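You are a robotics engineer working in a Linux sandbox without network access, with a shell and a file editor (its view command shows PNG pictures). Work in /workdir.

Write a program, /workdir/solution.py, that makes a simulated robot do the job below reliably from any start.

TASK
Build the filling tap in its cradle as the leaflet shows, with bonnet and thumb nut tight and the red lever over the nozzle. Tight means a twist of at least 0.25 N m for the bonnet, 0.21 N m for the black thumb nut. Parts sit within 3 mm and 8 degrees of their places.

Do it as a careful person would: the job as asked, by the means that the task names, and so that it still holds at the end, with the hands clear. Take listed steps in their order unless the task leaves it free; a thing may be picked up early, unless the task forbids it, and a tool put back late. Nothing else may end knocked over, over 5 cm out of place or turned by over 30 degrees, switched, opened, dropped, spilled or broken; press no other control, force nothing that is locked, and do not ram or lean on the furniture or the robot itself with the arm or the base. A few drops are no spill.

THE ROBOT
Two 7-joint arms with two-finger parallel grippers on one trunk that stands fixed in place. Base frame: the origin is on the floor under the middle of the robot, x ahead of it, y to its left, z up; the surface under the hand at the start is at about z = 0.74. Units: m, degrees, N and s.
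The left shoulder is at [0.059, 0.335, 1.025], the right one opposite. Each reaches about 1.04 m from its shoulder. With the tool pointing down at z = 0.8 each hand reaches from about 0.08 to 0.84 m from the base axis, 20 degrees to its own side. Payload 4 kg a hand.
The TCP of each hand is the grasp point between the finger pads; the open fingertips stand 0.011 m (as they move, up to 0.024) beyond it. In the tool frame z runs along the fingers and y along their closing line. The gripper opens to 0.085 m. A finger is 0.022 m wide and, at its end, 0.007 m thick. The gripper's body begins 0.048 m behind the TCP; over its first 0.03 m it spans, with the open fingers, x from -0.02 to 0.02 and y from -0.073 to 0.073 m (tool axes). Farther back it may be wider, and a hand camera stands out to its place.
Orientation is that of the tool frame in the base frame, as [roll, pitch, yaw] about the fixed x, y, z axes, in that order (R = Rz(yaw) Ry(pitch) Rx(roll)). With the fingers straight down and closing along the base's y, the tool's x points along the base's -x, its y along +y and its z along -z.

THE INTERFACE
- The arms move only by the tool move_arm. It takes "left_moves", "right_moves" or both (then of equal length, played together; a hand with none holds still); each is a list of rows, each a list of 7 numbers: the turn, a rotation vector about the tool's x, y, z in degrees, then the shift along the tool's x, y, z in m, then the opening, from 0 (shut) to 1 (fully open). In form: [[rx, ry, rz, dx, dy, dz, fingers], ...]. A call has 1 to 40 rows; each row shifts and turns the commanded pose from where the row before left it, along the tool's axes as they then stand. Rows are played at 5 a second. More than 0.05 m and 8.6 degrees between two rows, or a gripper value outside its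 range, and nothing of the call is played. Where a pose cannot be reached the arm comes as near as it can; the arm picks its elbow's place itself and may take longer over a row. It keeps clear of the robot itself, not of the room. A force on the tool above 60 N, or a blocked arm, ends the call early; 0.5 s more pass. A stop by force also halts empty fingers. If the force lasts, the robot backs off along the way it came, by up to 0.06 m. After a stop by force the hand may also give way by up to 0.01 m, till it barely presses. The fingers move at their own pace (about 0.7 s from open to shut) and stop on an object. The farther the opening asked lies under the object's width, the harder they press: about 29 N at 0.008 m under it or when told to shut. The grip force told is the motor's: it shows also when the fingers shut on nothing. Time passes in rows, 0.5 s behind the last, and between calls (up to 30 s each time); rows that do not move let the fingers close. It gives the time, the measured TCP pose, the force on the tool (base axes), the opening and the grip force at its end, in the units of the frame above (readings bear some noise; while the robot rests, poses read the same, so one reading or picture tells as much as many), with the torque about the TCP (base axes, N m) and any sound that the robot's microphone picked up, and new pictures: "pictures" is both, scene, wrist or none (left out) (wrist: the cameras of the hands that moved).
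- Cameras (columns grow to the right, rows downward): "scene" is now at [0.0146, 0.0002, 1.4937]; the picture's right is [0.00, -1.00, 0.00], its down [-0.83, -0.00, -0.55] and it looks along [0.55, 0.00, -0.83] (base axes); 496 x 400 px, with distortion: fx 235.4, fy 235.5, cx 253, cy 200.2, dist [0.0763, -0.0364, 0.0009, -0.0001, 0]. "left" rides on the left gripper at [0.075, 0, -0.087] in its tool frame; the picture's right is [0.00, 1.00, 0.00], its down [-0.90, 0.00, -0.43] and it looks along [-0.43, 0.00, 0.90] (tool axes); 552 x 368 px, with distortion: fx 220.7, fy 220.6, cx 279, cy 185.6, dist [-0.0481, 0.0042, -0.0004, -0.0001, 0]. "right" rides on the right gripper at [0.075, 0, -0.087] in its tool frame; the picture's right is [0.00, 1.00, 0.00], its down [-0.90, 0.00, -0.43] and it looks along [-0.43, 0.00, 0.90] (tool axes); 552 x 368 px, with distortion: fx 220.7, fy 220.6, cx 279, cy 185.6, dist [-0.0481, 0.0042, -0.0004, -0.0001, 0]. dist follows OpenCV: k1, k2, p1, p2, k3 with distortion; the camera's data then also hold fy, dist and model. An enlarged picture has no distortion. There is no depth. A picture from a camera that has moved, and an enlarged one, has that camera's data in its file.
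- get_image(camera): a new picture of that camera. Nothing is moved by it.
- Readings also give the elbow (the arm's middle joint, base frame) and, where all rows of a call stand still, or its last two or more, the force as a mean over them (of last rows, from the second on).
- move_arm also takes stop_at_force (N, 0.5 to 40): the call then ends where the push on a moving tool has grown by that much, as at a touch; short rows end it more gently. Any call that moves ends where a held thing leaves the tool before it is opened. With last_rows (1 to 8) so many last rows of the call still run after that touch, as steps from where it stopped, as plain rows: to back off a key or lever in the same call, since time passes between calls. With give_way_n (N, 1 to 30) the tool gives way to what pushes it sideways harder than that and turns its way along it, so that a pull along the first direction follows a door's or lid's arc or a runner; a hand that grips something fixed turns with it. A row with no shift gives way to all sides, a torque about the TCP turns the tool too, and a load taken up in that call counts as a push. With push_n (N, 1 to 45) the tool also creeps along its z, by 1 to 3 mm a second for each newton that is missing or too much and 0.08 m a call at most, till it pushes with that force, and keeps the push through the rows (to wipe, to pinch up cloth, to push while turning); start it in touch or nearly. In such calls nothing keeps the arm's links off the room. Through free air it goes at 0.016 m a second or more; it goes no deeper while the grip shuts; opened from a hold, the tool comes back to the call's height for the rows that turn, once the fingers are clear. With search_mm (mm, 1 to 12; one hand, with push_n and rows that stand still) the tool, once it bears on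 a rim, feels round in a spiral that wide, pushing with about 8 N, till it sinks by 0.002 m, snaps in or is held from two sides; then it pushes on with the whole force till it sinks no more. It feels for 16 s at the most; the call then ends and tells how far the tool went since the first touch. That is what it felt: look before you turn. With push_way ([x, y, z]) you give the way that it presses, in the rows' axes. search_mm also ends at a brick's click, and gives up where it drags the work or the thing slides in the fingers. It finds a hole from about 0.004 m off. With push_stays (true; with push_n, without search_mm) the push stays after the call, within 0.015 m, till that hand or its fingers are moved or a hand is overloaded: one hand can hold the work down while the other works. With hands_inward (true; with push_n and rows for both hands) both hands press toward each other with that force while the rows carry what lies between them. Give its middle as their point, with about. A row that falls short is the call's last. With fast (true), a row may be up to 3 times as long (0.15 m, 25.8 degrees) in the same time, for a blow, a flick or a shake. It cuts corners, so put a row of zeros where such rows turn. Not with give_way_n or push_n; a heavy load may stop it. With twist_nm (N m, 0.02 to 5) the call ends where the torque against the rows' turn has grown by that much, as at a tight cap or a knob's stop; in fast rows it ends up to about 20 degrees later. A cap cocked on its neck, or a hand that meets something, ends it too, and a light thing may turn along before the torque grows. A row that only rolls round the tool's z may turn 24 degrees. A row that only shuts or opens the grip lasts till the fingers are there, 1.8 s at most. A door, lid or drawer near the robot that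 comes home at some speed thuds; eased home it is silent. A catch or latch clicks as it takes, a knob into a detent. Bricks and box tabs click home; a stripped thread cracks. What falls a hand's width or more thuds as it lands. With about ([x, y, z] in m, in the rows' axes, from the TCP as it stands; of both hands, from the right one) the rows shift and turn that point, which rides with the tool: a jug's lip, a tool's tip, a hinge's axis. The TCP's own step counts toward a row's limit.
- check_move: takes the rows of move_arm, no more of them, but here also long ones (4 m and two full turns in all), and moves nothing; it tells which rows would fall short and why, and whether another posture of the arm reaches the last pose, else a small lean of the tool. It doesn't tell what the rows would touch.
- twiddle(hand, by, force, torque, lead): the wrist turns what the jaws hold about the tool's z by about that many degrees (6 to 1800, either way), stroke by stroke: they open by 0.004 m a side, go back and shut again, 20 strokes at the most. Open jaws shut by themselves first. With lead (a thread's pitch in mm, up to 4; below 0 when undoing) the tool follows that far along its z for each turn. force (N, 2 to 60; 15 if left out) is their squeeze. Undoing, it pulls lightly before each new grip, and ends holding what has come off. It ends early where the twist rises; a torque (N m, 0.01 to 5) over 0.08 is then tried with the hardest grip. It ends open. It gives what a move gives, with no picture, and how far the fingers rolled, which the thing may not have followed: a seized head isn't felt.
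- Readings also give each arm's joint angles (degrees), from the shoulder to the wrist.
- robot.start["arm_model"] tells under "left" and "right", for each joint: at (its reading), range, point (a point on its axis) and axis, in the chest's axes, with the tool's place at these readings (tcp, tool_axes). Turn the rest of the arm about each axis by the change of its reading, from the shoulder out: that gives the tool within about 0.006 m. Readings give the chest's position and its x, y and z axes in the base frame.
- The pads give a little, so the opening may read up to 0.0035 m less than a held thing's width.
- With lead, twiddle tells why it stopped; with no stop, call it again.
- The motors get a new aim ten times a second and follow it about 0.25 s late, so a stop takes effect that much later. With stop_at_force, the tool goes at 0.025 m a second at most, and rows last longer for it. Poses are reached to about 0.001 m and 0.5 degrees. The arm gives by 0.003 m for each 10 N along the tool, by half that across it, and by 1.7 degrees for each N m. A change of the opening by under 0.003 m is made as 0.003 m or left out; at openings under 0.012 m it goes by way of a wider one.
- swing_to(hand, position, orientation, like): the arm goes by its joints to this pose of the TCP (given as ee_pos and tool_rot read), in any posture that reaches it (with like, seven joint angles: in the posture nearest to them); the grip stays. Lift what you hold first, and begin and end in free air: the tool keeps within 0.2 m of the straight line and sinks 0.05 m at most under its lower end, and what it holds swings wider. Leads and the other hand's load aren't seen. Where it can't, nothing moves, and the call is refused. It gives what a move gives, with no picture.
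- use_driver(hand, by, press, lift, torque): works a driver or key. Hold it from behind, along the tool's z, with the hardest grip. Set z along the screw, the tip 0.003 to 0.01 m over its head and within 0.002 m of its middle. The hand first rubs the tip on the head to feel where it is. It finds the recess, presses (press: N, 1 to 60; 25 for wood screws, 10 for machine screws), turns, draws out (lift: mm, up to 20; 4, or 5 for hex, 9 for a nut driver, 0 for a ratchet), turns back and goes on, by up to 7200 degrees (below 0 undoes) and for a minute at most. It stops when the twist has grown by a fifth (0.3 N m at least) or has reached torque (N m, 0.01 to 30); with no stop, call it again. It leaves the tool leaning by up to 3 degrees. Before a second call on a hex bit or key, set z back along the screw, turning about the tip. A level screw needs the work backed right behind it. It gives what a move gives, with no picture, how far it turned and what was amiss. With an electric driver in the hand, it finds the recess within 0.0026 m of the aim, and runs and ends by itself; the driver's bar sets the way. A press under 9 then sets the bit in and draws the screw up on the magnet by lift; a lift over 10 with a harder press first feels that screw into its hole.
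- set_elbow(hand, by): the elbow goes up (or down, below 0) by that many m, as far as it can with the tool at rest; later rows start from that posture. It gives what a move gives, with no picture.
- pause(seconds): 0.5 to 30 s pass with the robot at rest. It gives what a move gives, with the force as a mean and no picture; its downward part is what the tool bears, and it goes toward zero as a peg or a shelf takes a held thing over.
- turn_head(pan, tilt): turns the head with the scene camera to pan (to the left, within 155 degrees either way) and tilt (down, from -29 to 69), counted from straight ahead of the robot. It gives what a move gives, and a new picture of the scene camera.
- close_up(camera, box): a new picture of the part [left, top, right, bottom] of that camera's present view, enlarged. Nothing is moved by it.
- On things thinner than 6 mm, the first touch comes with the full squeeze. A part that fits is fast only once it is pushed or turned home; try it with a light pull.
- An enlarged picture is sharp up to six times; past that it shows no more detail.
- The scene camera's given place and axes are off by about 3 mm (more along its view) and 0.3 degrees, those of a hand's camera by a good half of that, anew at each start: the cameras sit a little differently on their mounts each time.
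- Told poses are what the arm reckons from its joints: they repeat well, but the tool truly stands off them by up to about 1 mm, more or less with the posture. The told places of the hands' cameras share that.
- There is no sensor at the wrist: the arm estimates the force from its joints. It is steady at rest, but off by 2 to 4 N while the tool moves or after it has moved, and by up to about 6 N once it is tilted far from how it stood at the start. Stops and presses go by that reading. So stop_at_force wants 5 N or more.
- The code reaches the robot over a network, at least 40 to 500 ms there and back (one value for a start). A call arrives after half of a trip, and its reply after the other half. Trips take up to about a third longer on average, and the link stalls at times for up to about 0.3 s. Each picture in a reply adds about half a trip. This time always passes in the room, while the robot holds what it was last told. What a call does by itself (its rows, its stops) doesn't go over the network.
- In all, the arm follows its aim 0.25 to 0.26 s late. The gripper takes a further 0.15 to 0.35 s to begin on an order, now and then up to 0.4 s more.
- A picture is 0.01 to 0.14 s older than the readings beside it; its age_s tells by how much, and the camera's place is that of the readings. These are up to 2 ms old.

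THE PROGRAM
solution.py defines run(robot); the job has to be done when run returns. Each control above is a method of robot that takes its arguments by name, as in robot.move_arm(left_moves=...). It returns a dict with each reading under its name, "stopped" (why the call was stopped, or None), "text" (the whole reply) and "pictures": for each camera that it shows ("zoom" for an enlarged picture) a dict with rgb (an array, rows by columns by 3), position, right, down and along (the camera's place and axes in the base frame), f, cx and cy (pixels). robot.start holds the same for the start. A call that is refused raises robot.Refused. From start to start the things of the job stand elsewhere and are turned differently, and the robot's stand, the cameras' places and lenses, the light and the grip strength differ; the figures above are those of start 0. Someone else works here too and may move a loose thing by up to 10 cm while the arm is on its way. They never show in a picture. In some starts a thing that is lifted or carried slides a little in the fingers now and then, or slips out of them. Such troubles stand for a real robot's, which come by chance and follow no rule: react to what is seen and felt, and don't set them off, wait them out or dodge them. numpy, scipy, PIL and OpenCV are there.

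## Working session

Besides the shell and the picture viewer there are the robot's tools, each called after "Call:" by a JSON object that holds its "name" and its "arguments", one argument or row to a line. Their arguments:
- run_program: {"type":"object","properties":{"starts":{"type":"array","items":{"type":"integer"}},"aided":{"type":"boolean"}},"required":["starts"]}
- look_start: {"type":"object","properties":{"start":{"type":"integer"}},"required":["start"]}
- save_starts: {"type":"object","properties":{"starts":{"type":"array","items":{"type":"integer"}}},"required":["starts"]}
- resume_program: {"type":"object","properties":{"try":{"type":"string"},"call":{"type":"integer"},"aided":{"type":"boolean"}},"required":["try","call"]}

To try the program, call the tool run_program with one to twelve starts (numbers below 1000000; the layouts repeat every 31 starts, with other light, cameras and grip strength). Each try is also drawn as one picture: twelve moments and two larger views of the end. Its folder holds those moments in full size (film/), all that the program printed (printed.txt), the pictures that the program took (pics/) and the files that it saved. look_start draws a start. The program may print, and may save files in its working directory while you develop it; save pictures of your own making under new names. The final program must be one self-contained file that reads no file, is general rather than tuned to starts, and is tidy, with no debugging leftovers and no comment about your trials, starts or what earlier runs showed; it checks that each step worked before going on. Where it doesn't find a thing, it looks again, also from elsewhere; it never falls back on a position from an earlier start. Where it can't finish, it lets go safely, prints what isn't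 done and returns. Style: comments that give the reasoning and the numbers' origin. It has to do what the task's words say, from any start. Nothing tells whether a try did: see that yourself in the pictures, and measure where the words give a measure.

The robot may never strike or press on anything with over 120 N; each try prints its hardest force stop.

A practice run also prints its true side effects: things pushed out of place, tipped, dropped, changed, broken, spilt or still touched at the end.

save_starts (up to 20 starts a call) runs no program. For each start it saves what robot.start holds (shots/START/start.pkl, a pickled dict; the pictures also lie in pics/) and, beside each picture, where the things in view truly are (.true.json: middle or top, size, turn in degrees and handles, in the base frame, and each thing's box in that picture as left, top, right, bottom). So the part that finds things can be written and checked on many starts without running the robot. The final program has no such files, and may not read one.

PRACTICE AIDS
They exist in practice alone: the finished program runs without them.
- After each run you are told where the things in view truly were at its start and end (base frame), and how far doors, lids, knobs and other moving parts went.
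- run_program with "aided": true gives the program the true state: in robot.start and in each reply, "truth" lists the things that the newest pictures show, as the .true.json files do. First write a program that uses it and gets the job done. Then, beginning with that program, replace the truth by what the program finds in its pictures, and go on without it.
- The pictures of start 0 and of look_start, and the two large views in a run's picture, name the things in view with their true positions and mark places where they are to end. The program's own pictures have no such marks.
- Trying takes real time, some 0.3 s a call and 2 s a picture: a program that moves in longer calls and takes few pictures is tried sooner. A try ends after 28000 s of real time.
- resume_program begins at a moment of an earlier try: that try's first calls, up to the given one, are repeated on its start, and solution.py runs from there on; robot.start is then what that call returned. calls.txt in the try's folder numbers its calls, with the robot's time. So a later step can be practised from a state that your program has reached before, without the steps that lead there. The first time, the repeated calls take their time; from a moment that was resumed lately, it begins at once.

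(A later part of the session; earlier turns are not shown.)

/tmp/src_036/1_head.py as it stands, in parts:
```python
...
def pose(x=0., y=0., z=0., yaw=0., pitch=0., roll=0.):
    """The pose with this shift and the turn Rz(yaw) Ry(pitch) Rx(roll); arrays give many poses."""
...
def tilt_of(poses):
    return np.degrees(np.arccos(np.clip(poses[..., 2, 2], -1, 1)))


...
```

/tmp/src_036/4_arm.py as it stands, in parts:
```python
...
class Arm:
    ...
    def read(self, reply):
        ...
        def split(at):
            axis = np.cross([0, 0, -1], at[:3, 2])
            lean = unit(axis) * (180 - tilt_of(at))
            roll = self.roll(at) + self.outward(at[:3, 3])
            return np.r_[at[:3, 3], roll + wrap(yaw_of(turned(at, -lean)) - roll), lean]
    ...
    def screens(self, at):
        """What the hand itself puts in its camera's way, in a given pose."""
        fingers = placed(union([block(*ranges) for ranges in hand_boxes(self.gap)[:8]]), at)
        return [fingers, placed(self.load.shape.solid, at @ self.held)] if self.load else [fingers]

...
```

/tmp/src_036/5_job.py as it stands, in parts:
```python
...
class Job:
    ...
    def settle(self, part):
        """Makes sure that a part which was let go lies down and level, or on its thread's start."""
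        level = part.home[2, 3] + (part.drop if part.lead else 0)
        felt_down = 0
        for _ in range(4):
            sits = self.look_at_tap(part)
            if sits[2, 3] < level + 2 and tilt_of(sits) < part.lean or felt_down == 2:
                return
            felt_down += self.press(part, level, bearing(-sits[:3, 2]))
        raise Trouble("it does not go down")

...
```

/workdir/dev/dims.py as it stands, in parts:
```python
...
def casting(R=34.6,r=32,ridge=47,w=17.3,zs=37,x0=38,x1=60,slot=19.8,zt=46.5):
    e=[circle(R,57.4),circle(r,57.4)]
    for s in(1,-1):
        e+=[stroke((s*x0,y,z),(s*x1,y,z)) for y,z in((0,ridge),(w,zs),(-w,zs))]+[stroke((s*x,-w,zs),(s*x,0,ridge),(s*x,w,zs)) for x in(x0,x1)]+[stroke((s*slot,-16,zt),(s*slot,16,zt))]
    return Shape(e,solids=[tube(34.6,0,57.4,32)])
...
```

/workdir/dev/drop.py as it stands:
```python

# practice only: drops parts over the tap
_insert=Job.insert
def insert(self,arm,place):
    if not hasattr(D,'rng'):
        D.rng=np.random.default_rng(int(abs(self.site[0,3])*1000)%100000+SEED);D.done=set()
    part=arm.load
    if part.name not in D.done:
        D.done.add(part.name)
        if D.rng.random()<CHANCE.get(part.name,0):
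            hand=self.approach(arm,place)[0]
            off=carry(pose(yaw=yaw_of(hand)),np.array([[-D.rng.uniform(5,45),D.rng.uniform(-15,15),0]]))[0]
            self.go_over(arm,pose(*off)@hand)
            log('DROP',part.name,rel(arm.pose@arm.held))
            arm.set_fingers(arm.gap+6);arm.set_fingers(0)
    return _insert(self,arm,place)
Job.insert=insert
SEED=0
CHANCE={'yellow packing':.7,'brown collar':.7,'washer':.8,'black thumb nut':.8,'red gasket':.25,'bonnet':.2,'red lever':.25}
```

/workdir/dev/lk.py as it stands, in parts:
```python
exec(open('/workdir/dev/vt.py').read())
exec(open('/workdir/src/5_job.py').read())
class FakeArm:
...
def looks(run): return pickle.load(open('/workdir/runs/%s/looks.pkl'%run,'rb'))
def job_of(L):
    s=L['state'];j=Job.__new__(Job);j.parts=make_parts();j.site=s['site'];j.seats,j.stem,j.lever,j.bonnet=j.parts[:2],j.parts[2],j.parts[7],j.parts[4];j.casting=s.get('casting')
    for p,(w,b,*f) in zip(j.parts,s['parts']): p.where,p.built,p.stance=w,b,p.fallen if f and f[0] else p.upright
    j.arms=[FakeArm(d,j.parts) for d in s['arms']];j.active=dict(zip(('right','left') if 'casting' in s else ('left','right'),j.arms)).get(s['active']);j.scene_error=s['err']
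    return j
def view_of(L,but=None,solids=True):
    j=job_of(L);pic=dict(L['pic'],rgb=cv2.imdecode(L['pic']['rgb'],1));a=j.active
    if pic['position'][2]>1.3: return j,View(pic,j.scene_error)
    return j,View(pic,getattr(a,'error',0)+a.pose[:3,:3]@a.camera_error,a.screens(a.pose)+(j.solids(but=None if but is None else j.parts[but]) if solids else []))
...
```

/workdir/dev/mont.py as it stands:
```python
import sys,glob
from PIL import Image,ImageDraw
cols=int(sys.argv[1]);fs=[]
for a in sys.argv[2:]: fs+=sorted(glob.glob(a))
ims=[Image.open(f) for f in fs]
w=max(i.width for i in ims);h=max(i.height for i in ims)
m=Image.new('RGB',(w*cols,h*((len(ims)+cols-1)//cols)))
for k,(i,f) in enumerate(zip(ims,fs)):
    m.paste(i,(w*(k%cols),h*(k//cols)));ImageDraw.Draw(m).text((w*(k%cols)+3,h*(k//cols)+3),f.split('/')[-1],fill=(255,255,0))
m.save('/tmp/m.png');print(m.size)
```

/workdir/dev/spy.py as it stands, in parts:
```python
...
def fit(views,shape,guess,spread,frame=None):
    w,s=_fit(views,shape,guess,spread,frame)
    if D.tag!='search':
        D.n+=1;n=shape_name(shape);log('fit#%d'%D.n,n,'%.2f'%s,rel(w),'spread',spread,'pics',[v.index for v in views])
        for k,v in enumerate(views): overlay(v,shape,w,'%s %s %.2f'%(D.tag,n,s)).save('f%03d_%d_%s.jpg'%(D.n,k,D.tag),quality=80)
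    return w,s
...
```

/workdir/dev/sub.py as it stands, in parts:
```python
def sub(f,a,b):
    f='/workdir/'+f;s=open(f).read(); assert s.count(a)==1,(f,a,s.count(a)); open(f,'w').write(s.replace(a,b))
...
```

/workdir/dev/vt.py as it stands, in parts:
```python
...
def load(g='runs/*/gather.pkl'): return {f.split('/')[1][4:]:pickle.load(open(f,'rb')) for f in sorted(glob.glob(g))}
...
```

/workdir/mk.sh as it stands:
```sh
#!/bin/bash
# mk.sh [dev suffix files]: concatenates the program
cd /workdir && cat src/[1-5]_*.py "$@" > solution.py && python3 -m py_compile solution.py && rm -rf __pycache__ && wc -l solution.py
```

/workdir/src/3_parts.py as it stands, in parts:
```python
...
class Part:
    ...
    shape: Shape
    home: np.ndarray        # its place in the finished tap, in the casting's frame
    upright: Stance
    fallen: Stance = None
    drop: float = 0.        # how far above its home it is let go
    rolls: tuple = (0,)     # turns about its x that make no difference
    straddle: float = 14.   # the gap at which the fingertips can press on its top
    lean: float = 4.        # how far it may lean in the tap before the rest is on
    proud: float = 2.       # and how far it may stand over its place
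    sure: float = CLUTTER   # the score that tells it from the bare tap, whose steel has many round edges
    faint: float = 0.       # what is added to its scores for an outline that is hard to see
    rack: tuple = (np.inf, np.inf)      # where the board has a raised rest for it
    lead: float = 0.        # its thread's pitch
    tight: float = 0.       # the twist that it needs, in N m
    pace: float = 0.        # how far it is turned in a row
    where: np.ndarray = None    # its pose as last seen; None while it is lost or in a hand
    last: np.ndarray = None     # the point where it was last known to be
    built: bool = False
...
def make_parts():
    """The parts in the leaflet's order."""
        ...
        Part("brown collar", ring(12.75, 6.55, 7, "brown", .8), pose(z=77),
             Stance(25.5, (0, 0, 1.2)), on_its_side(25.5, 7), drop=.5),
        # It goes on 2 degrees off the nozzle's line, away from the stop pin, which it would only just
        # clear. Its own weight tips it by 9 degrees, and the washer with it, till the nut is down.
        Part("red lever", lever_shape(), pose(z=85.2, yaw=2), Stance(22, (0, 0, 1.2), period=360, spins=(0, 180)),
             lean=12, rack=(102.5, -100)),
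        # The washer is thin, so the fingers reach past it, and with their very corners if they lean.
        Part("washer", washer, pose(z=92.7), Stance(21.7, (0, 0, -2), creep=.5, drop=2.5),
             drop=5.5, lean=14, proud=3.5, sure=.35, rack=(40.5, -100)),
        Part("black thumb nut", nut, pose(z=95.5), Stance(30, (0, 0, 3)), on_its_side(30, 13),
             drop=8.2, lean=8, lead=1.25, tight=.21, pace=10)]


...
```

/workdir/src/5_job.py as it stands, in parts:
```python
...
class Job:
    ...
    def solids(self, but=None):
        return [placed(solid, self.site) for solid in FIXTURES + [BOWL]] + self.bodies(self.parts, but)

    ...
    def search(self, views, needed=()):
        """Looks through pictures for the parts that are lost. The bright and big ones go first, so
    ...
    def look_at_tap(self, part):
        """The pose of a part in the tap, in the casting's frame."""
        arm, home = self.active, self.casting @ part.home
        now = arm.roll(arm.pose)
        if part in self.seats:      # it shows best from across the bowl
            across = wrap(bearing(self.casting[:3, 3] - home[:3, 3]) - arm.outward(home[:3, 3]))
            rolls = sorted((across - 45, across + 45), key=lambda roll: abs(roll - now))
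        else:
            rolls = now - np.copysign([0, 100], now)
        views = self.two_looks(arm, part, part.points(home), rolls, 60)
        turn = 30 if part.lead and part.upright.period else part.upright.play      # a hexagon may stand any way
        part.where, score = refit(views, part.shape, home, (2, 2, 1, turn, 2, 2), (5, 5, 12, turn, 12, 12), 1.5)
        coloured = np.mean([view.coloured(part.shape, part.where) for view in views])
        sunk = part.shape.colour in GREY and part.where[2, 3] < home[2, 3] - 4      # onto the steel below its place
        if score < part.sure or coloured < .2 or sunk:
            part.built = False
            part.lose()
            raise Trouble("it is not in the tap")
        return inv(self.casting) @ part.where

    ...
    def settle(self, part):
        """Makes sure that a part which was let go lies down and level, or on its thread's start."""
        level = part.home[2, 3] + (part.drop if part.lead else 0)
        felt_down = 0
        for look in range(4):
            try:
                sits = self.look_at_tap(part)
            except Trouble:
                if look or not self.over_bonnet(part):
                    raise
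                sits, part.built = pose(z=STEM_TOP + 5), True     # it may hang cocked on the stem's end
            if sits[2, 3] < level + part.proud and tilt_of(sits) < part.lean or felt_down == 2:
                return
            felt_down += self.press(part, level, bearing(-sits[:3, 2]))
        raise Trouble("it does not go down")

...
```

```bash
cd /workdir && head -50 runs/038_start71/dev_log.txt | cut -c1-330 | sed 's/ J \[[^]]*\]//'
```

```text
 309  672.4     3  > fit_part [washer]
 309  672.4     3   > settle [washer]
 309  672.4     3    > look_at_tap [washer]
 310  673.6     3     . move_arm r 3 {} tcp [  0.65   0.53 148.53] h 118.0 lean 5.8 gap 27.3 F [-0.4  0.7 -0.8] Mz -0.03  
 311  675.1     4     . move_arm r 2 {} tcp [  7.04 -13.13 147.93] h 118.9 lean 0.3 gap 59.8 F [-0.6  0.9 -1.3] Mz -0.07  
 313  678.8     7     . move_arm r 14 {} tcp [-14.11  -5.56 147.03] h 19.1 lean 0.1 gap 59.8 F [-1.6  0.1 -1. ] Mz 0.01  
 314  678.8     8     fit#1 washer 0.18 [ 2.47 -0.31 93.7  -0.6   0.43  1.99] spread (2, 2, 1, 0, 2, 2) pics [0, 1]
 314  678.8     8     fit#2 washer 0.30 [ 1.27  0.44 99.   -0.76  2.23 -3.6 ] spread (5, 5, 12, 0, 12, 12) pics [0, 1]
 314  678.8     8    TROUBLE look_at_tap it is not in the tap
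 314  678.8     8    > press [washer, 92.70, -180.00]
 314  678.8     8     < plan [right, [[  0.48   0.36 119.91 114.38   0.   180.  ]], 0.00]
 315  682.8    10     . move_arm r 13 {} tcp [ -0.15   0.83 147.43] h 114.9 lean 0.1 gap 13.6 F [-3.   1.3 -0.3] Mz -0.04  
 316  684.7    14     . move_arm r 7 {'stop_at_force': 10.0} tcp [ -0.75   0.92 134.53] h 114.8 lean 0.5 gap 14.0 F [-2.8  1.5  0.2] Mz -0.01 STOP row 6 (right hand): F changed by as much as was asked; the commanded pose now l 
 317  686.0    18     . move_arm r 4 {'stop_at_force': 10.0} tcp [ -0.25   0.73 134.53] h 115.0 lean 0.1 gap 14.0 F [-0.6 -0.1 -0.2] Mz -0.09 STOP row 3 (right hand): F changed by as much as was asked; the commanded pose now l 
 318  693.3    47     . move_arm r 8 {'push_n': 14, 'search_mm': 5} tcp [  3.05   0.95 120.83] h 115.0 lean 1.4 gap 13.6 F [-1.3 -0.5  0.8] Mz 0.03 STOP row 8 (right hand): it sank and bears again, or is held from two sides; the commanded pose is now t 
 319  695.0    51     . move_arm r 5 {} tcp [  3.15   1.55 150.63] h 115.0 lean 1.3 gap 13.6 F [-1.7  1.1 -1.7] Mz 0.00  
 319  695.0    51    < press True
 319  695.0    51    > look_at_tap [washer]
 320  696.5    52     . move_arm r 2 {} tcp [  6.64 -13.13 146.43] h 116.3 lean 0.1 gap 59.5 F [ 0.5  0.3 -1.3] Mz -0.14  
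 322  700.1    55     . move_arm r 14 {} tcp [ 12.3    9.31 146.43] h -143.6 lean 0.2 gap 59.5 F [-1.5 -0.6 -1. ] Mz 0.04  
 323  700.1    55     fit#3 washer 0.36 [ 2.23  1.1  93.7  -0.65  1.99 -0.79] spread (2, 2, 1, 0, 2, 2) pics [2, 3]
 323  700.1    56     fit#4 washer 0.37 [  2.34  -0.06  92.98  -1.34   3.71 -10.93] spread (5, 5, 12, 0, 12, 12) pics [2, 3]
 323  700.1    56    < look_at_tap [ 1.74  0.76 93.7  -0.03  1.99 -0.79]
 323  700.1    56      TRUE ball stem [ 1.48  0.74 56.  ] yaw 4.0 tilt 1 z [  5. 106.] cast -91.0
 323  700.1    56      TRUE lever washer [ 2.48  0.76 95.  ] yaw 7.0 tilt 9 z [92. 99.] cast -91.0
 323  700.1    56  END
```

```bash
cd /workdir && python3 dev/mont.py 2 runs/038_start71/f003_*.jpg runs/038_start71/f004_*.jpg
```

```text
(1104, 744)
```

View /tmp/m.png

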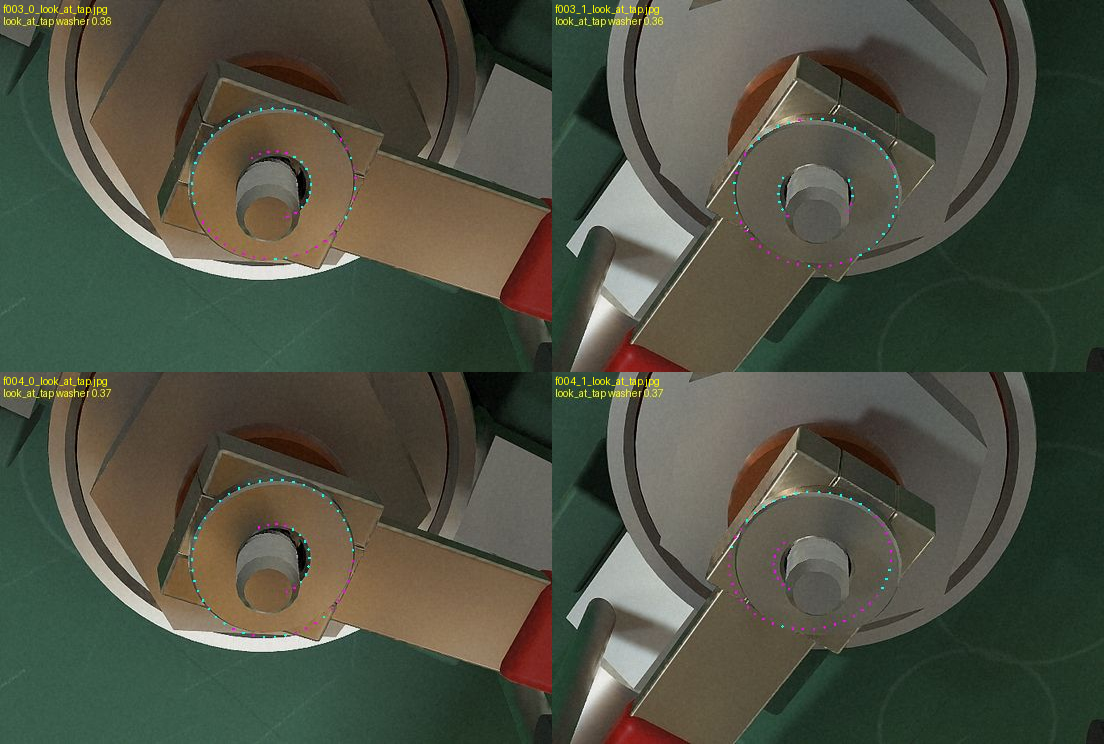

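```bash
cd /workdir && cat > /tmp/a17.py <<'E'
exec(open('/workdir/dev/lk.py').read())
from multiprocessing import Pool
D=[d for d in pickle.load(open('/tmp/washers.pkl','rb')) if d['kind']=='T']
L=looks('038_start71');D+=[dict(kind='T',looks=L[2:4]),dict(kind='T',looks=L[0:2])]
for f in sorted(glob.glob('/workdir/runs/03[16]*/looks.pkl')):
    run=f.split('/')[3];L=looks(run)
    for l in open('/workdir/runs/%s/dev_log.txt'%run):
        m=re.search(r'fit#\d+ red lever ([\d.]+) \[(.*?)\] spread \((2, 2, 1).*pics \[(.*?)\]',l)
        if m: D.append(dict(run=run,kind='B',looks=[L[int(k)] for k in m.group(4).split(',')]));break
sh=make_parts()[8].shape
def ev(it):
    n,d=it;j=job_of(d['looks'][0]);vs=[view_of(l,but=8)[1] for l in d['looks']]
    if d['kind']=='B':
        j.parts[7].where=j.casting@pose(z=85.2);j.parts[7].built=True
        for v in vs: v.screens=v.screens[:1]+j.solids(but=j.parts[8])
    home=j.casting@pose(z=92.7)
    if n=='tipped': w,s=fit(vs,sh,home@pose(1.7,0,1,pitch=8),(2,2,1,0,2,2))
    if n=='pitch': w,s=fit(vs,sh,home,(3,2,2,0,12,2))
    if n=='chain':
        w,s=fit(vs,sh,home,(2,2,1,0,2,2));w,s=fit(vs,sh,w,(5,5,12,0,12,12))
    r=inv(j.casting)@w;return s,r[2,3],r[0,3],tilt_of(r)
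with Pool(2) as P:
    for n in 'tipped','pitch','chain':
        for k in 'TB':
            r=np.array(P.map(ev,[(n,d) for d in D if d['kind']==k]))
            print(n,k,' '.join('%.2f'%x for x in r[:,0]))
            if k=='T':
                for c in 1,2,3: print('       ',' '.join('%4.1f'%x for x in r[:,c]),flush=True)
E
OMP_NUM_THREADS=1 timeout 570 python3 /tmp/a17.py
```

```text
tipped T 0.51 0.45 0.47 0.53 0.49 0.46 0.59 0.46 0.58 0.19 0.47 0.49 0.51 0.51 0.55 0.48 0.44 0.17
        94.4 94.7 94.4 94.5 94.7 94.2 94.0 94.3 94.1 94.5 94.7 94.2 93.9 94.5 94.0 94.2 93.8 94.7
         1.5  1.4  1.3  1.6  0.2  0.7  1.3  1.2  1.8  1.1  1.2  1.0  1.2  1.3  1.2  1.4  1.3  2.0
         6.1 10.1  6.6  7.5  9.7  8.7  7.1  9.8  7.6  6.3  8.2  9.2  7.5  6.3  6.9 10.0  6.5  6.3
tipped B 0.23 0.23 0.26 0.22 0.22 0.19 0.22 0.26 0.18 0.17 0.23 0.19 0.23 0.22 0.28 0.28
pitch T 0.45 0.40 0.43 0.44 0.46 0.43 0.50 0.41 0.45 0.21 0.44 0.40 0.43 0.39 0.46 0.43 0.36 0.21
        94.5 94.5 94.3 94.2 94.7 94.7 94.5 94.3 93.1 94.1 94.7 94.3 92.2 94.7 94.7 94.0 93.5 94.6
         1.7  1.6  1.6  1.5  0.7  1.2  1.7  1.6  1.9  2.0  2.0  1.4  1.7  1.5  1.5  1.7  1.9  2.0
         2.0  2.8  2.4  2.1  2.2  3.4  2.5  2.1  2.5  3.7  1.9  3.0  1.8  2.2  2.3  3.4  9.1  1.9
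pitch B 0.24 0.25 0.24 0.24 0.22 0.19 0.20 0.25 0.22 0.18 0.27 0.18 0.24 0.24 0.29 0.28
chain T 0.51 0.46 0.51 0.53 0.53 0.45 0.59 0.46 0.58 0.32 0.51 0.49 0.53 0.50 0.54 0.49 0.37 0.32
        94.4 94.7 93.9 94.5 95.1 94.8 94.1 94.3 94.2 101.4 95.2 94.3 94.0 94.9 94.0 94.1 93.0 102.3
         1.5  1.4  1.5  1.6  0.3  1.0  1.3  1.2  1.9  0.1  1.2  1.0  1.1  1.1  1.2  1.4  1.9  0.2
         5.7 10.4  6.1  7.3 10.1 13.6  7.2  9.1  6.8  6.8  9.7  8.8  9.3  7.1  7.0 10.2 11.7  3.4
chain B 0.23 0.25 0.27 0.22 0.22 0.21 0.27 0.26 0.23 0.15 0.24 0.21 0.23 0.24 0.28 0.29
```

```bash
cd /workdir && cat > /tmp/e6.py <<'E'
exec(open('/workdir/dev/sub.py').read())
f='src/3_parts.py'
sub(f,'lean=14, proud=3.5, sure=.35,','lean=14, sag=(1.4, 0, 1.3, 0, 8), sure=.35,')
sub(f,'''    proud: float = 2.       # and how far it may stand over its place
''','''    sag: tuple = ()         # the shift and turn by which it is likely to lie off its place till then
''')
f='src/5_job.py'
sub(f,'arm, home = self.active, self.casting @ part.home','arm, home = self.active, self.casting @ part.home @ pose(*part.sag)')
sub(f,'level + part.proud and','level + 2 and')
sub(f,'level = part.home[2, 3] + (part.drop if part.lead else 0)','level = (part.home @ pose(*part.sag))[2, 3] + (part.drop if part.lead else 0)')
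E
python3 /tmp/e6.py && ./mk.sh dev/spy.py
for r in runs/035*; do echo $r; cat $r/printed.txt | cut -c1-90 | uniq -c | head -8; grep -h DROP $r/dev_log.txt | cut -c1-110; done
```

```text
1796 solution.py
runs/035_start38
      1 The yellow packing: it slipped out of the fingers.
      1 The yellow packing: it is not in the tap.
      2 The red lever: it slipped out of the fingers.
      1 The red lever: no hand can get at it.
      1 The red lever: the fingers closed to 0 mm, not to 22 mm.
      1 The red lever: it is not where it was seen before.
      3 The red lever: no hand can get at it.
      1 The tap is not finished: the red lever is not as it should be. Parts that are not in it: r
 210  527.2   879   DROP yellow packing [ -6.79  -4.   123.32 -89.83   0.07   0.27]
runs/035_start39
      1 The red gasket: it slipped out of the fingers.
      1 The brown collar: it slipped out of the fingers.
      1 The brown collar: it is not in the tap.
      1 The red lever: it slipped out of the fingers.
      1 The washer: it is not where it was seen before.
      1 The washer: it slipped out of the fingers.
      2 The washer: the fingers closed to 0 mm, not to 22 mm.
      4 The washer: no hand can get at it.
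 150  321.4   424   DROP red gasket [ -9.25 -35.47 124.66 -29.67   0.1    0.2 ]
 317  707.1  1251   DROP brown collar [ 15.41 -11.9  123.2   14.43  -0.24  -0.14]
 371  798.2  1346   DROP red lever [-30.41  -9.4  122.1    1.93   0.1    0.  ]
 425  890.6  1477   DROP washer [ 19.36 -25.48 122.7   29.33   0.1   -0.2 ]
runs/035_start42
      1 The blue seat ring: it slipped out of the fingers.
      1 The bonnet: the fingers closed to 0 mm, not to 44 mm.
      1 The bonnet: it slipped out of the fingers.
      1 The bonnet: it is not in the tap.
      1 The bonnet: it is not where it was seen before.
      2 The bonnet: it is not to be seen.
      1 The bonnet: it is not where it was seen before.
      1 The bonnet: it is not to be seen.
 169  369.6   500   DROP bonnet [ 12.71 -11.91 115.2  119.64   0.14   0.04]
runs/035_start43
      1 The red gasket: it slipped out of the fingers.
      1 The bonnet: it slipped out of the fingers.
      1 The yellow packing: it slipped out of the fingers.
      1 The brown collar: it slipped out of the fingers.
      1 The brown collar: the fingers closed to 0 mm, not to 26 mm.
      1 The washer: it is not where it was seen before.
      1 The washer: the fingers closed to 0 mm, not to 22 mm.
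      1 The black thumb nut: it slipped out of the fingers.
 104  266.2   347   DROP red gasket [ -3.37  -8.4  125.33 -29.98  -0.3   -0.1 ]
 225  623.1  1066   DROP yellow packing [ 20.97 -35.97 122.7   30.22  -0.1   -0.  ]
 262  699.7  1158   DROP brown collar [ 34.04 -32.32 122.6   44.42  -0.07  -0.12]
 383  941.8  1425   DROP black thumb nut [  8.95 -15.14 122.9  -15.28  -0.21  -0.21]
runs/035_start44
      1 The yellow packing: it slipped out of the fingers.
      1 The brown collar: it slipped out of the fingers.
      1 The brown collar: no hand can get at it.
      1 The brown collar: the fingers closed to 0 mm, not to 30 mm.
      1 The brown collar: it slipped out of the fingers.
      4 The brown collar: no hand can get at it.
      1 The tap is not finished: the brown collar is not as it should be. Parts that are not in it
      1 calls 929 sim 2321.2 real 3240 built 6
 220  524.4   925   DROP yellow packing [-18.42 -34.79 122.6  -30.26  -0.1    0.  ]
 258  590.4   996   DROP brown collar [ 18.72 -38.11 123.11  14.04   0.24   0.14]
runs/035_start45
      1 The yellow packing: it slipped out of the fingers.
      1 The washer: it slipped out of the fingers.
      3 The washer: the fingers closed to 0 mm, not to 22 mm.
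      1 The black thumb nut: it slipped out of the fingers.
      1 The tap is built.
      1 calls 509 sim 1151.3 real 2040 built 10
 218  546.6   911   DROP yellow packing [-10.62 -33.51 123.    -0.51   0.     0.  ]
 304  692.2  1071   DROP washer [ -8.29 -34.23 125.4   -0.81   0.14  -0.04]
 381  837.1  1274   DROP black thumb nut [ 17.1  -29.93 123.6   14.09   0.04  -0.22]
runs/035_start47
      1 The red gasket: it slipped out of the fingers.
      1 The red gasket: it is not in the tap.
      3 The red gasket: no hand can get at it.
      3 The red gasket: it slipped out of the fingers.
      1 The tap is not finished: the red gasket is not as it should be. Parts that are not in it: 
      1 calls 706 sim 1675.5 real 2165 built 3
 107  248.8   375   DROP red gasket [ -7.21 -16.92 125.8  -30.37   0.1    0.1 ]
runs/035_start48
      1 The bonnet: it slipped out of the fingers.
      1 The bonnet: it is not where it was seen before.
      2 The bonnet: it is not to be seen.
      1 The bonnet: it is not where it was seen before.
      1 The bonnet: it is not to be seen.
      1 The bonnet: it is not in the tap.
      1 The bonnet: it is not to be seen.
      1 The tap is not finished: the bonnet is not as it should be. Parts that are not in it: yell
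 136  287.8   385   DROP bonnet [ 35.1  -27.6  116.4  -60.02  -0.1   -0.17]
```

```bash
cd /workdir && sed -i "s/'bonnet':.2,/'bonnet':0,/" dev/drop.py && ./mk.sh dev/spy.py dev/drop.py
```

```text
1815 solution.py
```

Call:
{"name": "run_program", "arguments": {
  "starts": [38,39,43,44,45,47,49,32,50,51],
  "aided": true
}}

```text
start 38: the program ran to its end; ended at 2420 s after 767 calls; force stops 0; side effects: none; picture: runs/039_start38/film.png
truly, at the start (base frame, m): seat ring middle [0.617, 0.175, 0.766], turned -90.0 degrees; seat ring middle [0.617, 0.12, 0.766], turned -90.0 degrees; ball stem middle [0.616, -0.003, 0.8], turned -21.0 degrees; bonnet gasket middle [0.786, 0.155, 0.76], turned -90.0 degrees; stem packing middle [0.77, 0.211, 0.755], turned -25.0 degrees; gland collar middle [0.563, -0.028, 0.753], turned 132.0 degrees; lever washer middle [0.611, -0.075, 0.759], turned -90.0 degrees; red lever middle [0.611, -0.193, 0.762], turned -90.0 degrees; bonnet middle [0.733, -0.211, 0.762], turned 15.0 degrees; black thumb nut middle [0.821, -0.137, 0.756], turned -118.0 degrees; valve casting middle [0.711, -0.051, 0.796], turned -90.0 degrees; green work board middle [0.701, -0.05, 0.761], turned -90.0 degrees
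truly, at the end (base frame, m): seat ring middle [0.71, -0.022, 0.777], turned -90.0 degrees; seat ring middle [0.711, -0.056, 0.777], turned -91.0 degrees; ball stem middle [0.711, -0.038, 0.805], turned -89.0 degrees; bonnet gasket middle [0.712, -0.038, 0.798], turned -90.0 degrees; stem packing middle [0.711, -0.038, 0.822], turned -109.0 degrees; gland collar middle [0.711, -0.038, 0.83], turned -134.0 degrees; lever washer middle [0.592, -0.077, 0.751], turned -98.0 degrees; red lever middle [0.766, -0.08, 0.76], turned -105.0 degrees; bonnet middle [0.711, -0.038, 0.812], turned 70.0 degrees; black thumb nut middle [0.821, -0.137, 0.756], turned -118.0 degrees
The blue seat ring: it slipped out of the fingers.
The ball stem: it slipped out of the fingers.
The brown collar: it slipped out of the fingers.
The red lever: it slipped out of the fingers.
The red lever: it is not where it was seen before.
The red lever: it is not where it was seen before.
The red lever: it is not where it was seen before.
The red lever: it is not where it was seen before.
The red lever: it is not to be seen.
The red lever: it is not where it was seen before.
The red lever: it is not to be seen.
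The tap is not finished: the red lever is not as it should be. Parts that are not in it: red lever, washer, black thumb nut.
calls 767 sim 2418.5 real 3473 built 7

start 39: the program ran to its end; ended at 1196 s after 558 calls; force stops 0; side effects: none; picture: runs/039_start39/film.png
truly, at the start (base frame, m): seat ring middle [0.517, 0.175, 0.766], turned -90.0 degrees; seat ring middle [0.517, 0.12, 0.766], turned -90.0 degrees; ball stem middle [0.531, 0.068, 0.8], turned 134.0 degrees; bonnet gasket middle [0.686, 0.155, 0.76], turned -90.0 degrees; stem packing middle [0.554, 0.147, 0.755], turned 74.0 degrees; gland collar middle [0.468, -0.065, 0.753], turned -113.0 degrees; lever washer middle [0.511, -0.075, 0.759], turned -90.0 degrees; red lever middle [0.511, -0.193, 0.762], turned -90.0 degrees; bonnet middle [0.722, -0.115, 0.762], turned 166.0 degrees; black thumb nut middle [0.65, -0.197, 0.756], turned -139.0 degrees; valve casting middle [0.611, -0.051, 0.796], turned -90.0 degrees; green work board middle [0.601, -0.05, 0.761], turned -90.0 degrees
truly, at the end (base frame, m): seat ring middle [0.612, -0.051, 0.777], turned -90.0 degrees; seat ring middle [0.611, -0.017, 0.777], turned -91.0 degrees; ball stem middle [0.611, -0.035, 0.806], turned 83.0 degrees; bonnet gasket middle [0.612, -0.035, 0.798], turned -137.0 degrees; stem packing middle [0.611, -0.035, 0.822], turned -57.0 degrees; gland collar middle [0.611, -0.035, 0.83], turned -112.0 degrees; lever washer middle [0.612, -0.035, 0.844], turned -114.0 degrees; red lever middle [0.613, -0.091, 0.838], turned -89.0 degrees; bonnet middle [0.611, -0.035, 0.812], turned -96.0 degrees; black thumb nut middle [0.611, -0.036, 0.852], turned 80.0 degrees
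The red gasket: it slipped out of the fingers.
The yellow packing: it slipped out of the fingers.
The black thumb nut: the fingers closed to 0 mm, not to 30 mm.
The black thumb nut: it slipped out of the fingers.
The tap is built.
calls 558 sim 1196.2 real 2312 built 10

start 43: the program ran to its end; ended at 2228 s after 858 calls; force stops 0; side effects: none; picture: runs/039_start43/film.png
truly, at the start (base frame, m): seat ring middle [0.517, 0.175, 0.766], turned -90.0 degrees; seat ring middle [0.517, 0.12, 0.766], turned -90.0 degrees; ball stem middle [0.625, 0.199, 0.8], turned -169.0 degrees; bonnet gasket middle [0.686, 0.155, 0.76], turned -90.0 degrees; stem packing middle [0.553, 0.073, 0.755], turned 74.0 degrees; gland collar middle [0.476, -0.123, 0.753], turned -17.0 degrees; lever washer middle [0.511, -0.075, 0.759], turned -90.0 degrees; red lever middle [0.511, -0.193, 0.762], turned -90.0 degrees; bonnet middle [0.724, -0.164, 0.762], turned 82.0 degrees; black thumb nut middle [0.582, -0.183, 0.756], turned 41.0 degrees; valve casting middle [0.611, -0.051, 0.796], turned -90.0 degrees; green work board middle [0.601, -0.05, 0.761], turned -90.0 degrees
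truly, at the end (base frame, m): seat ring middle [0.611, -0.018, 0.777], turned -90.0 degrees; seat ring middle [0.611, -0.052, 0.777], turned -89.0 degrees; ball stem middle [0.611, -0.035, 0.806], turned 92.0 degrees; bonnet gasket middle [0.611, -0.035, 0.798], turned -122.0 degrees; stem packing middle [0.612, -0.035, 0.822], turned 47.0 degrees; gland collar middle [0.611, -0.035, 0.83], turned 26.0 degrees; lever washer middle [0.545, -0.127, 0.751], turned -149.0 degrees; red lever middle [0.613, -0.09, 0.831], turned -88.0 degrees; bonnet middle [0.611, -0.035, 0.812], turned -38.0 degrees; black thumb nut middle [0.582, -0.183, 0.756], turned 41.0 degrees
The blue seat ring: it slipped out of the fingers.
solution.py:1763: UserWarning: Gimbal lock detected. Setting third angle to zero since it is not possible to uniquely determine all angles.
  if name=='search' and lost: log('  found %.0fs'%(time.process_time()-t0),*['%s %s%s;'%(p.name.split()[-1],None if p.where is None else rel(p.where)[:4].round().astype(int),' FALLEN'*(p.stance is p.fallen)) for p in lost])
solution.py:1733: UserWarning: Gimbal lock detected. Setting third angle to zero since it is not possible to uniquely determine all angles.
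  D.n+=1;n=shape_name(shape);log('fit#%d'%D.n,n,'%.2f'%s,rel(w),'spread',spread,'pics',[v.index for v in views])
The blue seat ring: it is not where it was seen before.
The blue seat ring: no hand can get at it.
The yellow packing: it slipped out of the fingers.
The red lever: it slipped out of the fingers.
The red lever: no hand can get at it.
The red lever: no hand can get at it.
The washer: it slipped out of the fingers.
The washer: the fingers closed to 0 mm, not to 22 mm.
The washer: the fingers closed to 0 mm, not to 22 mm.
The washer: the fingers closed to 0 mm, not to 22 mm.
The washer: the fingers closed to 0 mm, not to 22 mm.
The washer: the fingers closed to 0 mm, not to 22 mm.
The washer: the fingers closed to 0 mm, not to 22 mm.
The washer: it is not where it was seen before.
The tap is not finished: the washer is not as it should be. Parts that are not in it: washer, black thumb nut.
calls 858 sim 2227.7 real 3298 built 8

start 44: the program ran to its end; ended at 1236 s after 553 calls; force stops 0; side effects: none; picture: runs/039_start44/film.png
truly, at the start (base frame, m): seat ring middle [0.567, 0.225, 0.766], turned -90.0 degrees; seat ring middle [0.567, 0.17, 0.766], turned -90.0 degrees; ball stem middle [0.516, 0.076, 0.8], turned -133.0 degrees; bonnet gasket middle [0.736, 0.205, 0.76], turned -90.0 degrees; stem packing middle [0.517, 0.153, 0.755], turned -48.0 degrees; gland collar middle [0.609, -0.255, 0.753], turned -31.0 degrees; lever washer middle [0.561, -0.025, 0.759], turned -90.0 degrees; red lever middle [0.561, -0.143, 0.762], turned -90.0 degrees; bonnet middle [0.756, -0.029, 0.762], turned -62.0 degrees; black thumb nut middle [0.731, -0.115, 0.756], turned 66.0 degrees; valve casting middle [0.661, -0.001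, 0.796], turned -90.0 degrees; green work board middle [0.651, 0.0, 0.761], turned -90.0 degrees
truly, at the end (base frame, m): seat ring middle [0.662, 0.031, 0.777], turned -91.0 degrees; seat ring middle [0.662, -0.003, 0.777], turned -91.0 degrees; ball stem middle [0.661, 0.014, 0.806], turned -97.0 degrees; bonnet gasket middle [0.661, 0.015, 0.798], turned -91.0 degrees; stem packing middle [0.661, 0.014, 0.822], turned 64.0 degrees; gland collar middle [0.661, 0.014, 0.83], turned -15.0 degrees; lever washer middle [0.662, 0.013, 0.844], turned 6.0 degrees; red lever middle [0.663, -0.042, 0.838], turned -89.0 degrees; bonnet middle [0.661, 0.014, 0.812], turned -96.0 degrees; black thumb nut middle [0.661, 0.013, 0.852], turned 46.0 degrees; blue water sample middle [0.447, -0.745, 0.754], turned -178.0 degrees
The red gasket: it slipped out of the fingers.
The yellow packing: it slipped out of the fingers.
solution.py:1763: UserWarning: Gimbal lock detected. Setting third angle to zero since it is not possible to uniquely determine all angles.
  if name=='search' and lost: log('  found %.0fs'%(time.process_time()-t0),*['%s %s%s;'%(p.name.split()[-1],None if p.where is None else rel(p.where)[:4].round().astype(int),' FALLEN'*(p.stance is p.fallen)) for p in lost])
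solution.py:1733: UserWarning: Gimbal lock detected. Setting third angle to zero since it is not possible to uniquely determine all angles.
  D.n+=1;n=shape_name(shape);log('fit#%d'%D.n,n,'%.2f'%s,rel(w),'spread',spread,'pics',[v.index for v in views])
The washer: it slipped out of the fingers.
The washer: it slipped out of the fingers.
The black thumb nut: the fingers closed to 0 mm, not to 30 mm.
The tap is built.
calls 553 sim 1235.6 real 2403 built 10

start 45: the program ran to its end; ended at 1035 s after 446 calls; force stops 0; side effects: none; picture: runs/039_start45/film.png
truly, at the start (base frame, m): seat ring middle [0.517, 0.275, 0.766], turned -90.0 degrees; seat ring middle [0.517, 0.22, 0.766], turned -90.0 degrees; ball stem middle [0.487, 0.157, 0.8], turned -14.0 degrees; bonnet gasket middle [0.686, 0.255, 0.76], turned -90.0 degrees; stem packing middle [0.468, -0.119, 0.755], turned -90.0 degrees; gland collar middle [0.47, -0.063, 0.753], turned 90.0 degrees; lever washer middle [0.511, 0.025, 0.759], turned -90.0 degrees; red lever middle [0.511, -0.093, 0.762], turned -90.0 degrees; bonnet middle [0.727, 0.005, 0.762], turned 12.0 degrees; black thumb nut middle [0.673, -0.148, 0.756], turned 152.0 degrees; valve casting middle [0.611, 0.049, 0.796], turned -90.0 degrees; green work board middle [0.601, 0.05, 0.761], turned -90.0 degrees
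truly, at the end (base frame, m): seat ring middle [0.611, 0.082, 0.777], turned -91.0 degrees; seat ring middle [0.612, 0.049, 0.777], turned -89.0 degrees; ball stem middle [0.611, 0.065, 0.806], turned -96.0 degrees; bonnet gasket middle [0.612, 0.065, 0.798], turned -120.0 degrees; gland collar middle [0.611, 0.065, 0.83], turned 56.0 degrees; lever washer middle [0.612, 0.064, 0.844], turned -124.0 degrees; red lever middle [0.613, 0.01, 0.838], turned -89.0 degrees; bonnet middle [0.611, 0.066, 0.812], turned -37.0 degrees; black thumb nut middle [0.612, 0.064, 0.852], turned 57.0 degrees; blue water sample middle [0.397, -0.695, 0.754], turned -178.0 degrees
The bonnet: the fingers closed to 0 mm, not to 44 mm.
The black thumb nut: it slipped out of the fingers.
The black thumb nut: it is not in the tap.
The tap is built.
calls 446 sim 1035.0 real 1919 built 10

start 47: the program ran to its end; ended at 861 s after 423 calls; force stops 0; side effects: none; picture: runs/039_start47/film.png
truly, at the start (base frame, m): seat ring middle [0.517, 0.225, 0.766], turned -90.0 degrees; seat ring middle [0.517, 0.17, 0.766], turned -90.0 degrees; ball stem middle [0.599, 0.255, 0.8], turned 104.0 degrees; bonnet gasket middle [0.686, 0.205, 0.76], turned -90.0 degrees; stem packing middle [0.472, 0.021, 0.755], turned 150.0 degrees; gland collar middle [0.556, 0.129, 0.753], turned -137.0 degrees; lever washer middle [0.511, -0.025, 0.759], turned -90.0 degrees; red lever middle [0.511, -0.143, 0.762], turned -90.0 degrees; bonnet middle [0.712, -0.12, 0.762], turned 34.0 degrees; black thumb nut middle [0.6, -0.145, 0.756], turned 26.0 degrees; valve casting middle [0.611, -0.001, 0.796], turned -90.0 degrees; green work board middle [0.601, 0.0, 0.761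], turned -90.0 degrees
truly, at the end (base frame, m): seat ring middle [0.611, -0.003, 0.777], turned -90.0 degrees; seat ring middle [0.611, 0.031, 0.777], turned -89.0 degrees; ball stem middle [0.611, 0.013, 0.805], turned 100.0 degrees; bonnet gasket middle [0.612, 0.014, 0.798], turned -121.0 degrees; stem packing middle [0.087, -0.22, 0.051], turned 109.0 degrees; gland collar middle [0.556, 0.129, 0.753], turned -137.0 degrees; lever washer middle [0.511, -0.025, 0.759], turned -90.0 degrees; red lever middle [0.512, -0.143, 0.762], turned -90.0 degrees; bonnet middle [0.612, 0.014, 0.812], turned 85.0 degrees; black thumb nut middle [0.601, -0.145, 0.756], turned 26.0 degrees; blue water sample middle [0.397, -0.745, 0.754], turned -178.0 degrees
The blue seat ring: it slipped out of the fingers.
The yellow packing: it slipped out of the fingers.
The yellow packing: it is not in the tap.
The yellow packing: it is not to be seen.
The yellow packing: it is not in the tap.
The yellow packing: it is not to be seen.
The yellow packing: it is not in the tap.
The yellow packing: it is not to be seen.
The yellow packing: it is not in the tap.
The tap is not finished: the yellow packing is not as it should be. Parts that are not in it: yellow packing, brown collar, red lever, washer, black thumb nut.
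calls 423 sim 860.5 real 1376 built 5

start 49: the program ran to its end; ended at 1173 s after 531 calls; force stops 0; side effects: none; picture: runs/039_start49/film.png
truly, at the start (base frame, m): seat ring middle [0.517, 0.275, 0.766], turned -90.0 degrees; seat ring middle [0.517, 0.22, 0.766], turned -90.0 degrees; ball stem middle [0.515, 0.401, 0.752], turned 0.0 degrees; bonnet gasket middle [0.686, 0.255, 0.76], turned -90.0 degrees; stem packing middle [0.463, 0.149, 0.755], turned 28.0 degrees; gland collar middle [0.509, 0.002, 0.753], turned 148.0 degrees; lever washer middle [0.511, 0.025, 0.759], turned -90.0 degrees; red lever middle [0.511, -0.093, 0.762], turned -90.0 degrees; bonnet middle [0.662, -0.157, 0.762], turned -161.0 degrees; black thumb nut middle [0.696, -0.046, 0.756], turned -13.0 degrees; valve casting middle [0.611, 0.049, 0.796], turned -90.0 degrees; green work board middle [0.601, 0.05, 0.761], turned -90.0 degrees; tap leaflet middle [0.864, 0.053, 0.873], turned -93.0 degrees
truly, at the end (base frame, m): seat ring middle [0.611, 0.081, 0.777], turned -92.0 degrees; seat ring middle [0.612, 0.048, 0.777], turned -91.0 degrees; ball stem middle [0.612, 0.064, 0.806], turned 84.0 degrees; bonnet gasket middle [0.612, 0.064, 0.798], turned -35.0 degrees; stem packing middle [0.612, 0.064, 0.822], turned 17.0 degrees; gland collar middle [0.611, 0.064, 0.83], turned 171.0 degrees; lever washer middle [0.612, 0.064, 0.844], turned -133.0 degrees; red lever middle [0.613, 0.008, 0.838], turned -89.0 degrees; bonnet middle [0.611, 0.064, 0.812], turned -95.0 degrees; black thumb nut middle [0.612, 0.063, 0.852], turned -72.0 degrees; blue water sample middle [0.396, -0.695, 0.754], turned -178.0 degrees
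The red gasket: it slipped out of the fingers.
The yellow packing: it slipped out of the fingers.
The brown collar: it slipped out of the fingers.
The washer: the fingers closed to 0 mm, not to 22 mm.
The washer: it slipped out of the fingers.
The tap is built.
calls 531 sim 1172.5 real 2105 built 10

start 32: the program ran to its end; ended at 677 s after 249 calls; force stops 0; side effects: none; picture: runs/039_start32/film.png
truly, at the start (base frame, m): seat ring middle [0.617, 0.325, 0.766], turned -90.0 degrees; seat ring middle [0.617, 0.27, 0.766], turned -90.0 degrees; ball stem middle [0.561, 0.451, 0.752], turned -1.0 degrees; bonnet gasket middle [0.786, 0.305, 0.76], turned -90.0 degrees; stem packing middle [0.714, 0.36, 0.755], turned 146.0 degrees; gland collar middle [0.67, 0.362, 0.753], turned 76.0 degrees; lever washer middle [0.611, 0.075, 0.759], turned -90.0 degrees; red lever middle [0.611, -0.043, 0.762], turned -90.0 degrees; bonnet middle [0.826, 0.104, 0.762], turned 9.0 degrees; black thumb nut middle [0.812, -0.055, 0.756], turned -7.0 degrees; valve casting middle [0.711, 0.099, 0.796], turned -90.0 degrees; green work board middle [0.701, 0.1, 0.761], turned -90.0 degrees
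truly, at the end (base frame, m): seat ring middle [0.712, 0.133, 0.777], turned -90.0 degrees; seat ring middle [0.711, 0.099, 0.777], turned -90.0 degrees; ball stem middle [0.683, -0.072, 0.8], turned 32.0 degrees; bonnet gasket middle [0.786, 0.305, 0.76], turned -90.0 degrees; stem packing middle [0.714, 0.36, 0.755], turned 146.0 degrees; gland collar middle [0.67, 0.362, 0.753], turned 76.0 degrees; lever washer middle [0.611, 0.075, 0.759], turned -90.0 degrees; red lever middle [0.611, -0.043, 0.762], turned -90.0 degrees; bonnet middle [0.826, 0.104, 0.762], turned 9.0 degrees; black thumb nut middle [0.812, -0.055, 0.756], turned -7.0 degrees; blue water sample middle [0.497, -0.645, 0.754], turned -178.0 degrees; brown sample box left front ear middle [0.409, -0.732, 0.741], turned to -0.0 degrees (shut 90.0, open 0.0)
truly, parts that move: brown sample box left front ear turns from 90 (shut) to 0 (open) degrees: -0 at the start, -0 to -0 on the way, -0 at the end
The ball stem: it slipped out of the fingers.
The ball stem: it is not where it was seen before.
The ball stem: it is not where it was seen before.
The ball stem: it is not where it was seen before.
The ball stem: it is not where it was seen before.
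The ball stem: it is not where it was seen before.
The ball stem: it is not where it was seen before.
The ball stem: it slipped out of the fingers.
The tap is not finished: the ball stem is not as it should be. Parts that are not in it: ball stem, red gasket, bonnet, yellow packing, brown collar, red lever, washer, black thumb nut.
calls 249 sim 677.4 real 948 built 2

start 50: the program ran to its end; ended at 1189 s after 507 calls; force stops 0; side effects: none; picture: runs/039_start50/film.png
truly, at the start (base frame, m): seat ring middle [0.567, 0.225, 0.766], turned -90.0 degrees; seat ring middle [0.567, 0.17, 0.766], turned -90.0 degrees; ball stem middle [0.584, 0.106, 0.8], turned -170.0 degrees; bonnet gasket middle [0.736, 0.205, 0.76], turned -90.0 degrees; stem packing middle [0.563, -0.247, 0.755], turned -171.0 degrees; gland collar middle [0.7, 0.266, 0.753], turned -43.0 degrees; lever washer middle [0.561, -0.025, 0.759], turned -90.0 degrees; red lever middle [0.561, -0.143, 0.762], turned -90.0 degrees; bonnet middle [0.759, -0.13, 0.762], turned 98.0 degrees; black thumb nut middle [0.751, -0.008, 0.756], turned 119.0 degrees; valve casting middle [0.661, -0.001, 0.796], turned -90.0 degrees; green work board middle [0.651, 0.0, 0.761], turned -90.0 degrees
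truly, at the end (base frame, m): seat ring middle [0.661, 0.032, 0.777], turned -90.0 degrees; seat ring middle [0.662, -0.003, 0.777], turned -91.0 degrees; ball stem middle [0.661, 0.014, 0.806], turned -97.0 degrees; bonnet gasket middle [0.662, 0.015, 0.798], turned -111.0 degrees; stem packing middle [0.661, 0.014, 0.822], turned -136.0 degrees; gland collar middle [0.661, 0.014, 0.83], turned -45.0 degrees; lever washer middle [0.661, 0.014, 0.844], turned -136.0 degrees; red lever middle [0.662, -0.041, 0.838], turned -89.0 degrees; bonnet middle [0.661, 0.015, 0.812], turned 146.0 degrees; black thumb nut middle [0.661, 0.013, 0.852], turned -5.0 degrees; blue water sample middle [0.447, -0.745, 0.754], turned -178.0 degrees
The blue seat ring: it slipped out of the fingers.
The yellow packing: it slipped out of the fingers.
The yellow packing: it is not in the tap.
The washer: it slipped out of the fingers.
The washer: the fingers closed to 0 mm, not to 22 mm.
The black thumb nut: it slipped out of the fingers.
The tap is built.
calls 507 sim 1189.2 real 2272 built 10

start 51: the program ran to its end; ended at 1337 s after 664 calls; force stops 0; side effects: none; picture: runs/039_start51/film.png
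truly, at the start (base frame, m): seat ring middle [0.567, 0.175, 0.766], turned -90.0 degrees; seat ring middle [0.567, 0.12, 0.766], turned -90.0 degrees; ball stem middle [0.551, 0.037, 0.8], turned -101.0 degrees; bonnet gasket middle [0.736, 0.155, 0.76], turned -90.0 degrees; stem packing middle [0.579, -0.035, 0.755], turned 104.0 degrees; gland collar middle [0.614, 0.211, 0.753], turned 119.0 degrees; lever washer middle [0.561, -0.075, 0.759], turned -90.0 degrees; red lever middle [0.561, -0.193, 0.762], turned -90.0 degrees; bonnet middle [0.77, -0.239, 0.762], turned -78.0 degrees; black thumb nut middle [0.674, -0.258, 0.756], turned -11.0 degrees; valve casting middle [0.661, -0.051, 0.796], turned -90.0 degrees; green work board middle [0.651, -0.05, 0.761], turned -90.0 degrees
truly, at the end (base frame, m): seat ring middle [0.662, -0.051, 0.777], turned -90.0 degrees; seat ring middle [0.661, -0.017, 0.777], turned -91.0 degrees; ball stem middle [0.661, -0.034, 0.805], turned -88.0 degrees; bonnet gasket middle [0.661, -0.034, 0.798], turned -105.0 degrees; stem packing middle [0.661, -0.034, 0.822], turned 24.0 degrees; gland collar middle [0.127, 0.198, 0.059], turned 170.0 degrees; lever washer middle [0.561, -0.075, 0.759], turned -90.0 degrees; red lever middle [0.561, -0.193, 0.762], turned -90.0 degrees; bonnet middle [0.661, -0.034, 0.812], turned -36.0 degrees; black thumb nut middle [0.674, -0.258, 0.756], turned -11.0 degrees
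The red gasket: it slipped out of the fingers.
The red gasket: it is not in the tap.
The red gasket: it lay on the rim.
The red gasket: it is not in the tap.
The yellow packing: it slipped out of the fingers.
The brown collar: it slipped out of the fingers.
The brown collar: it is not to be seen.
The brown collar: it is not to be seen.
The brown collar: it is not to be seen.
The brown collar: it is not to be seen.
The brown collar: it is not to be seen.
The brown collar: it is not to be seen.
The brown collar: it is not to be seen.
The tap is not finished: the brown collar is not as it should be. Parts that are not in it: brown collar, red lever, washer, black thumb nut.
calls 664 sim 1335.7 real 2053 built 6
```

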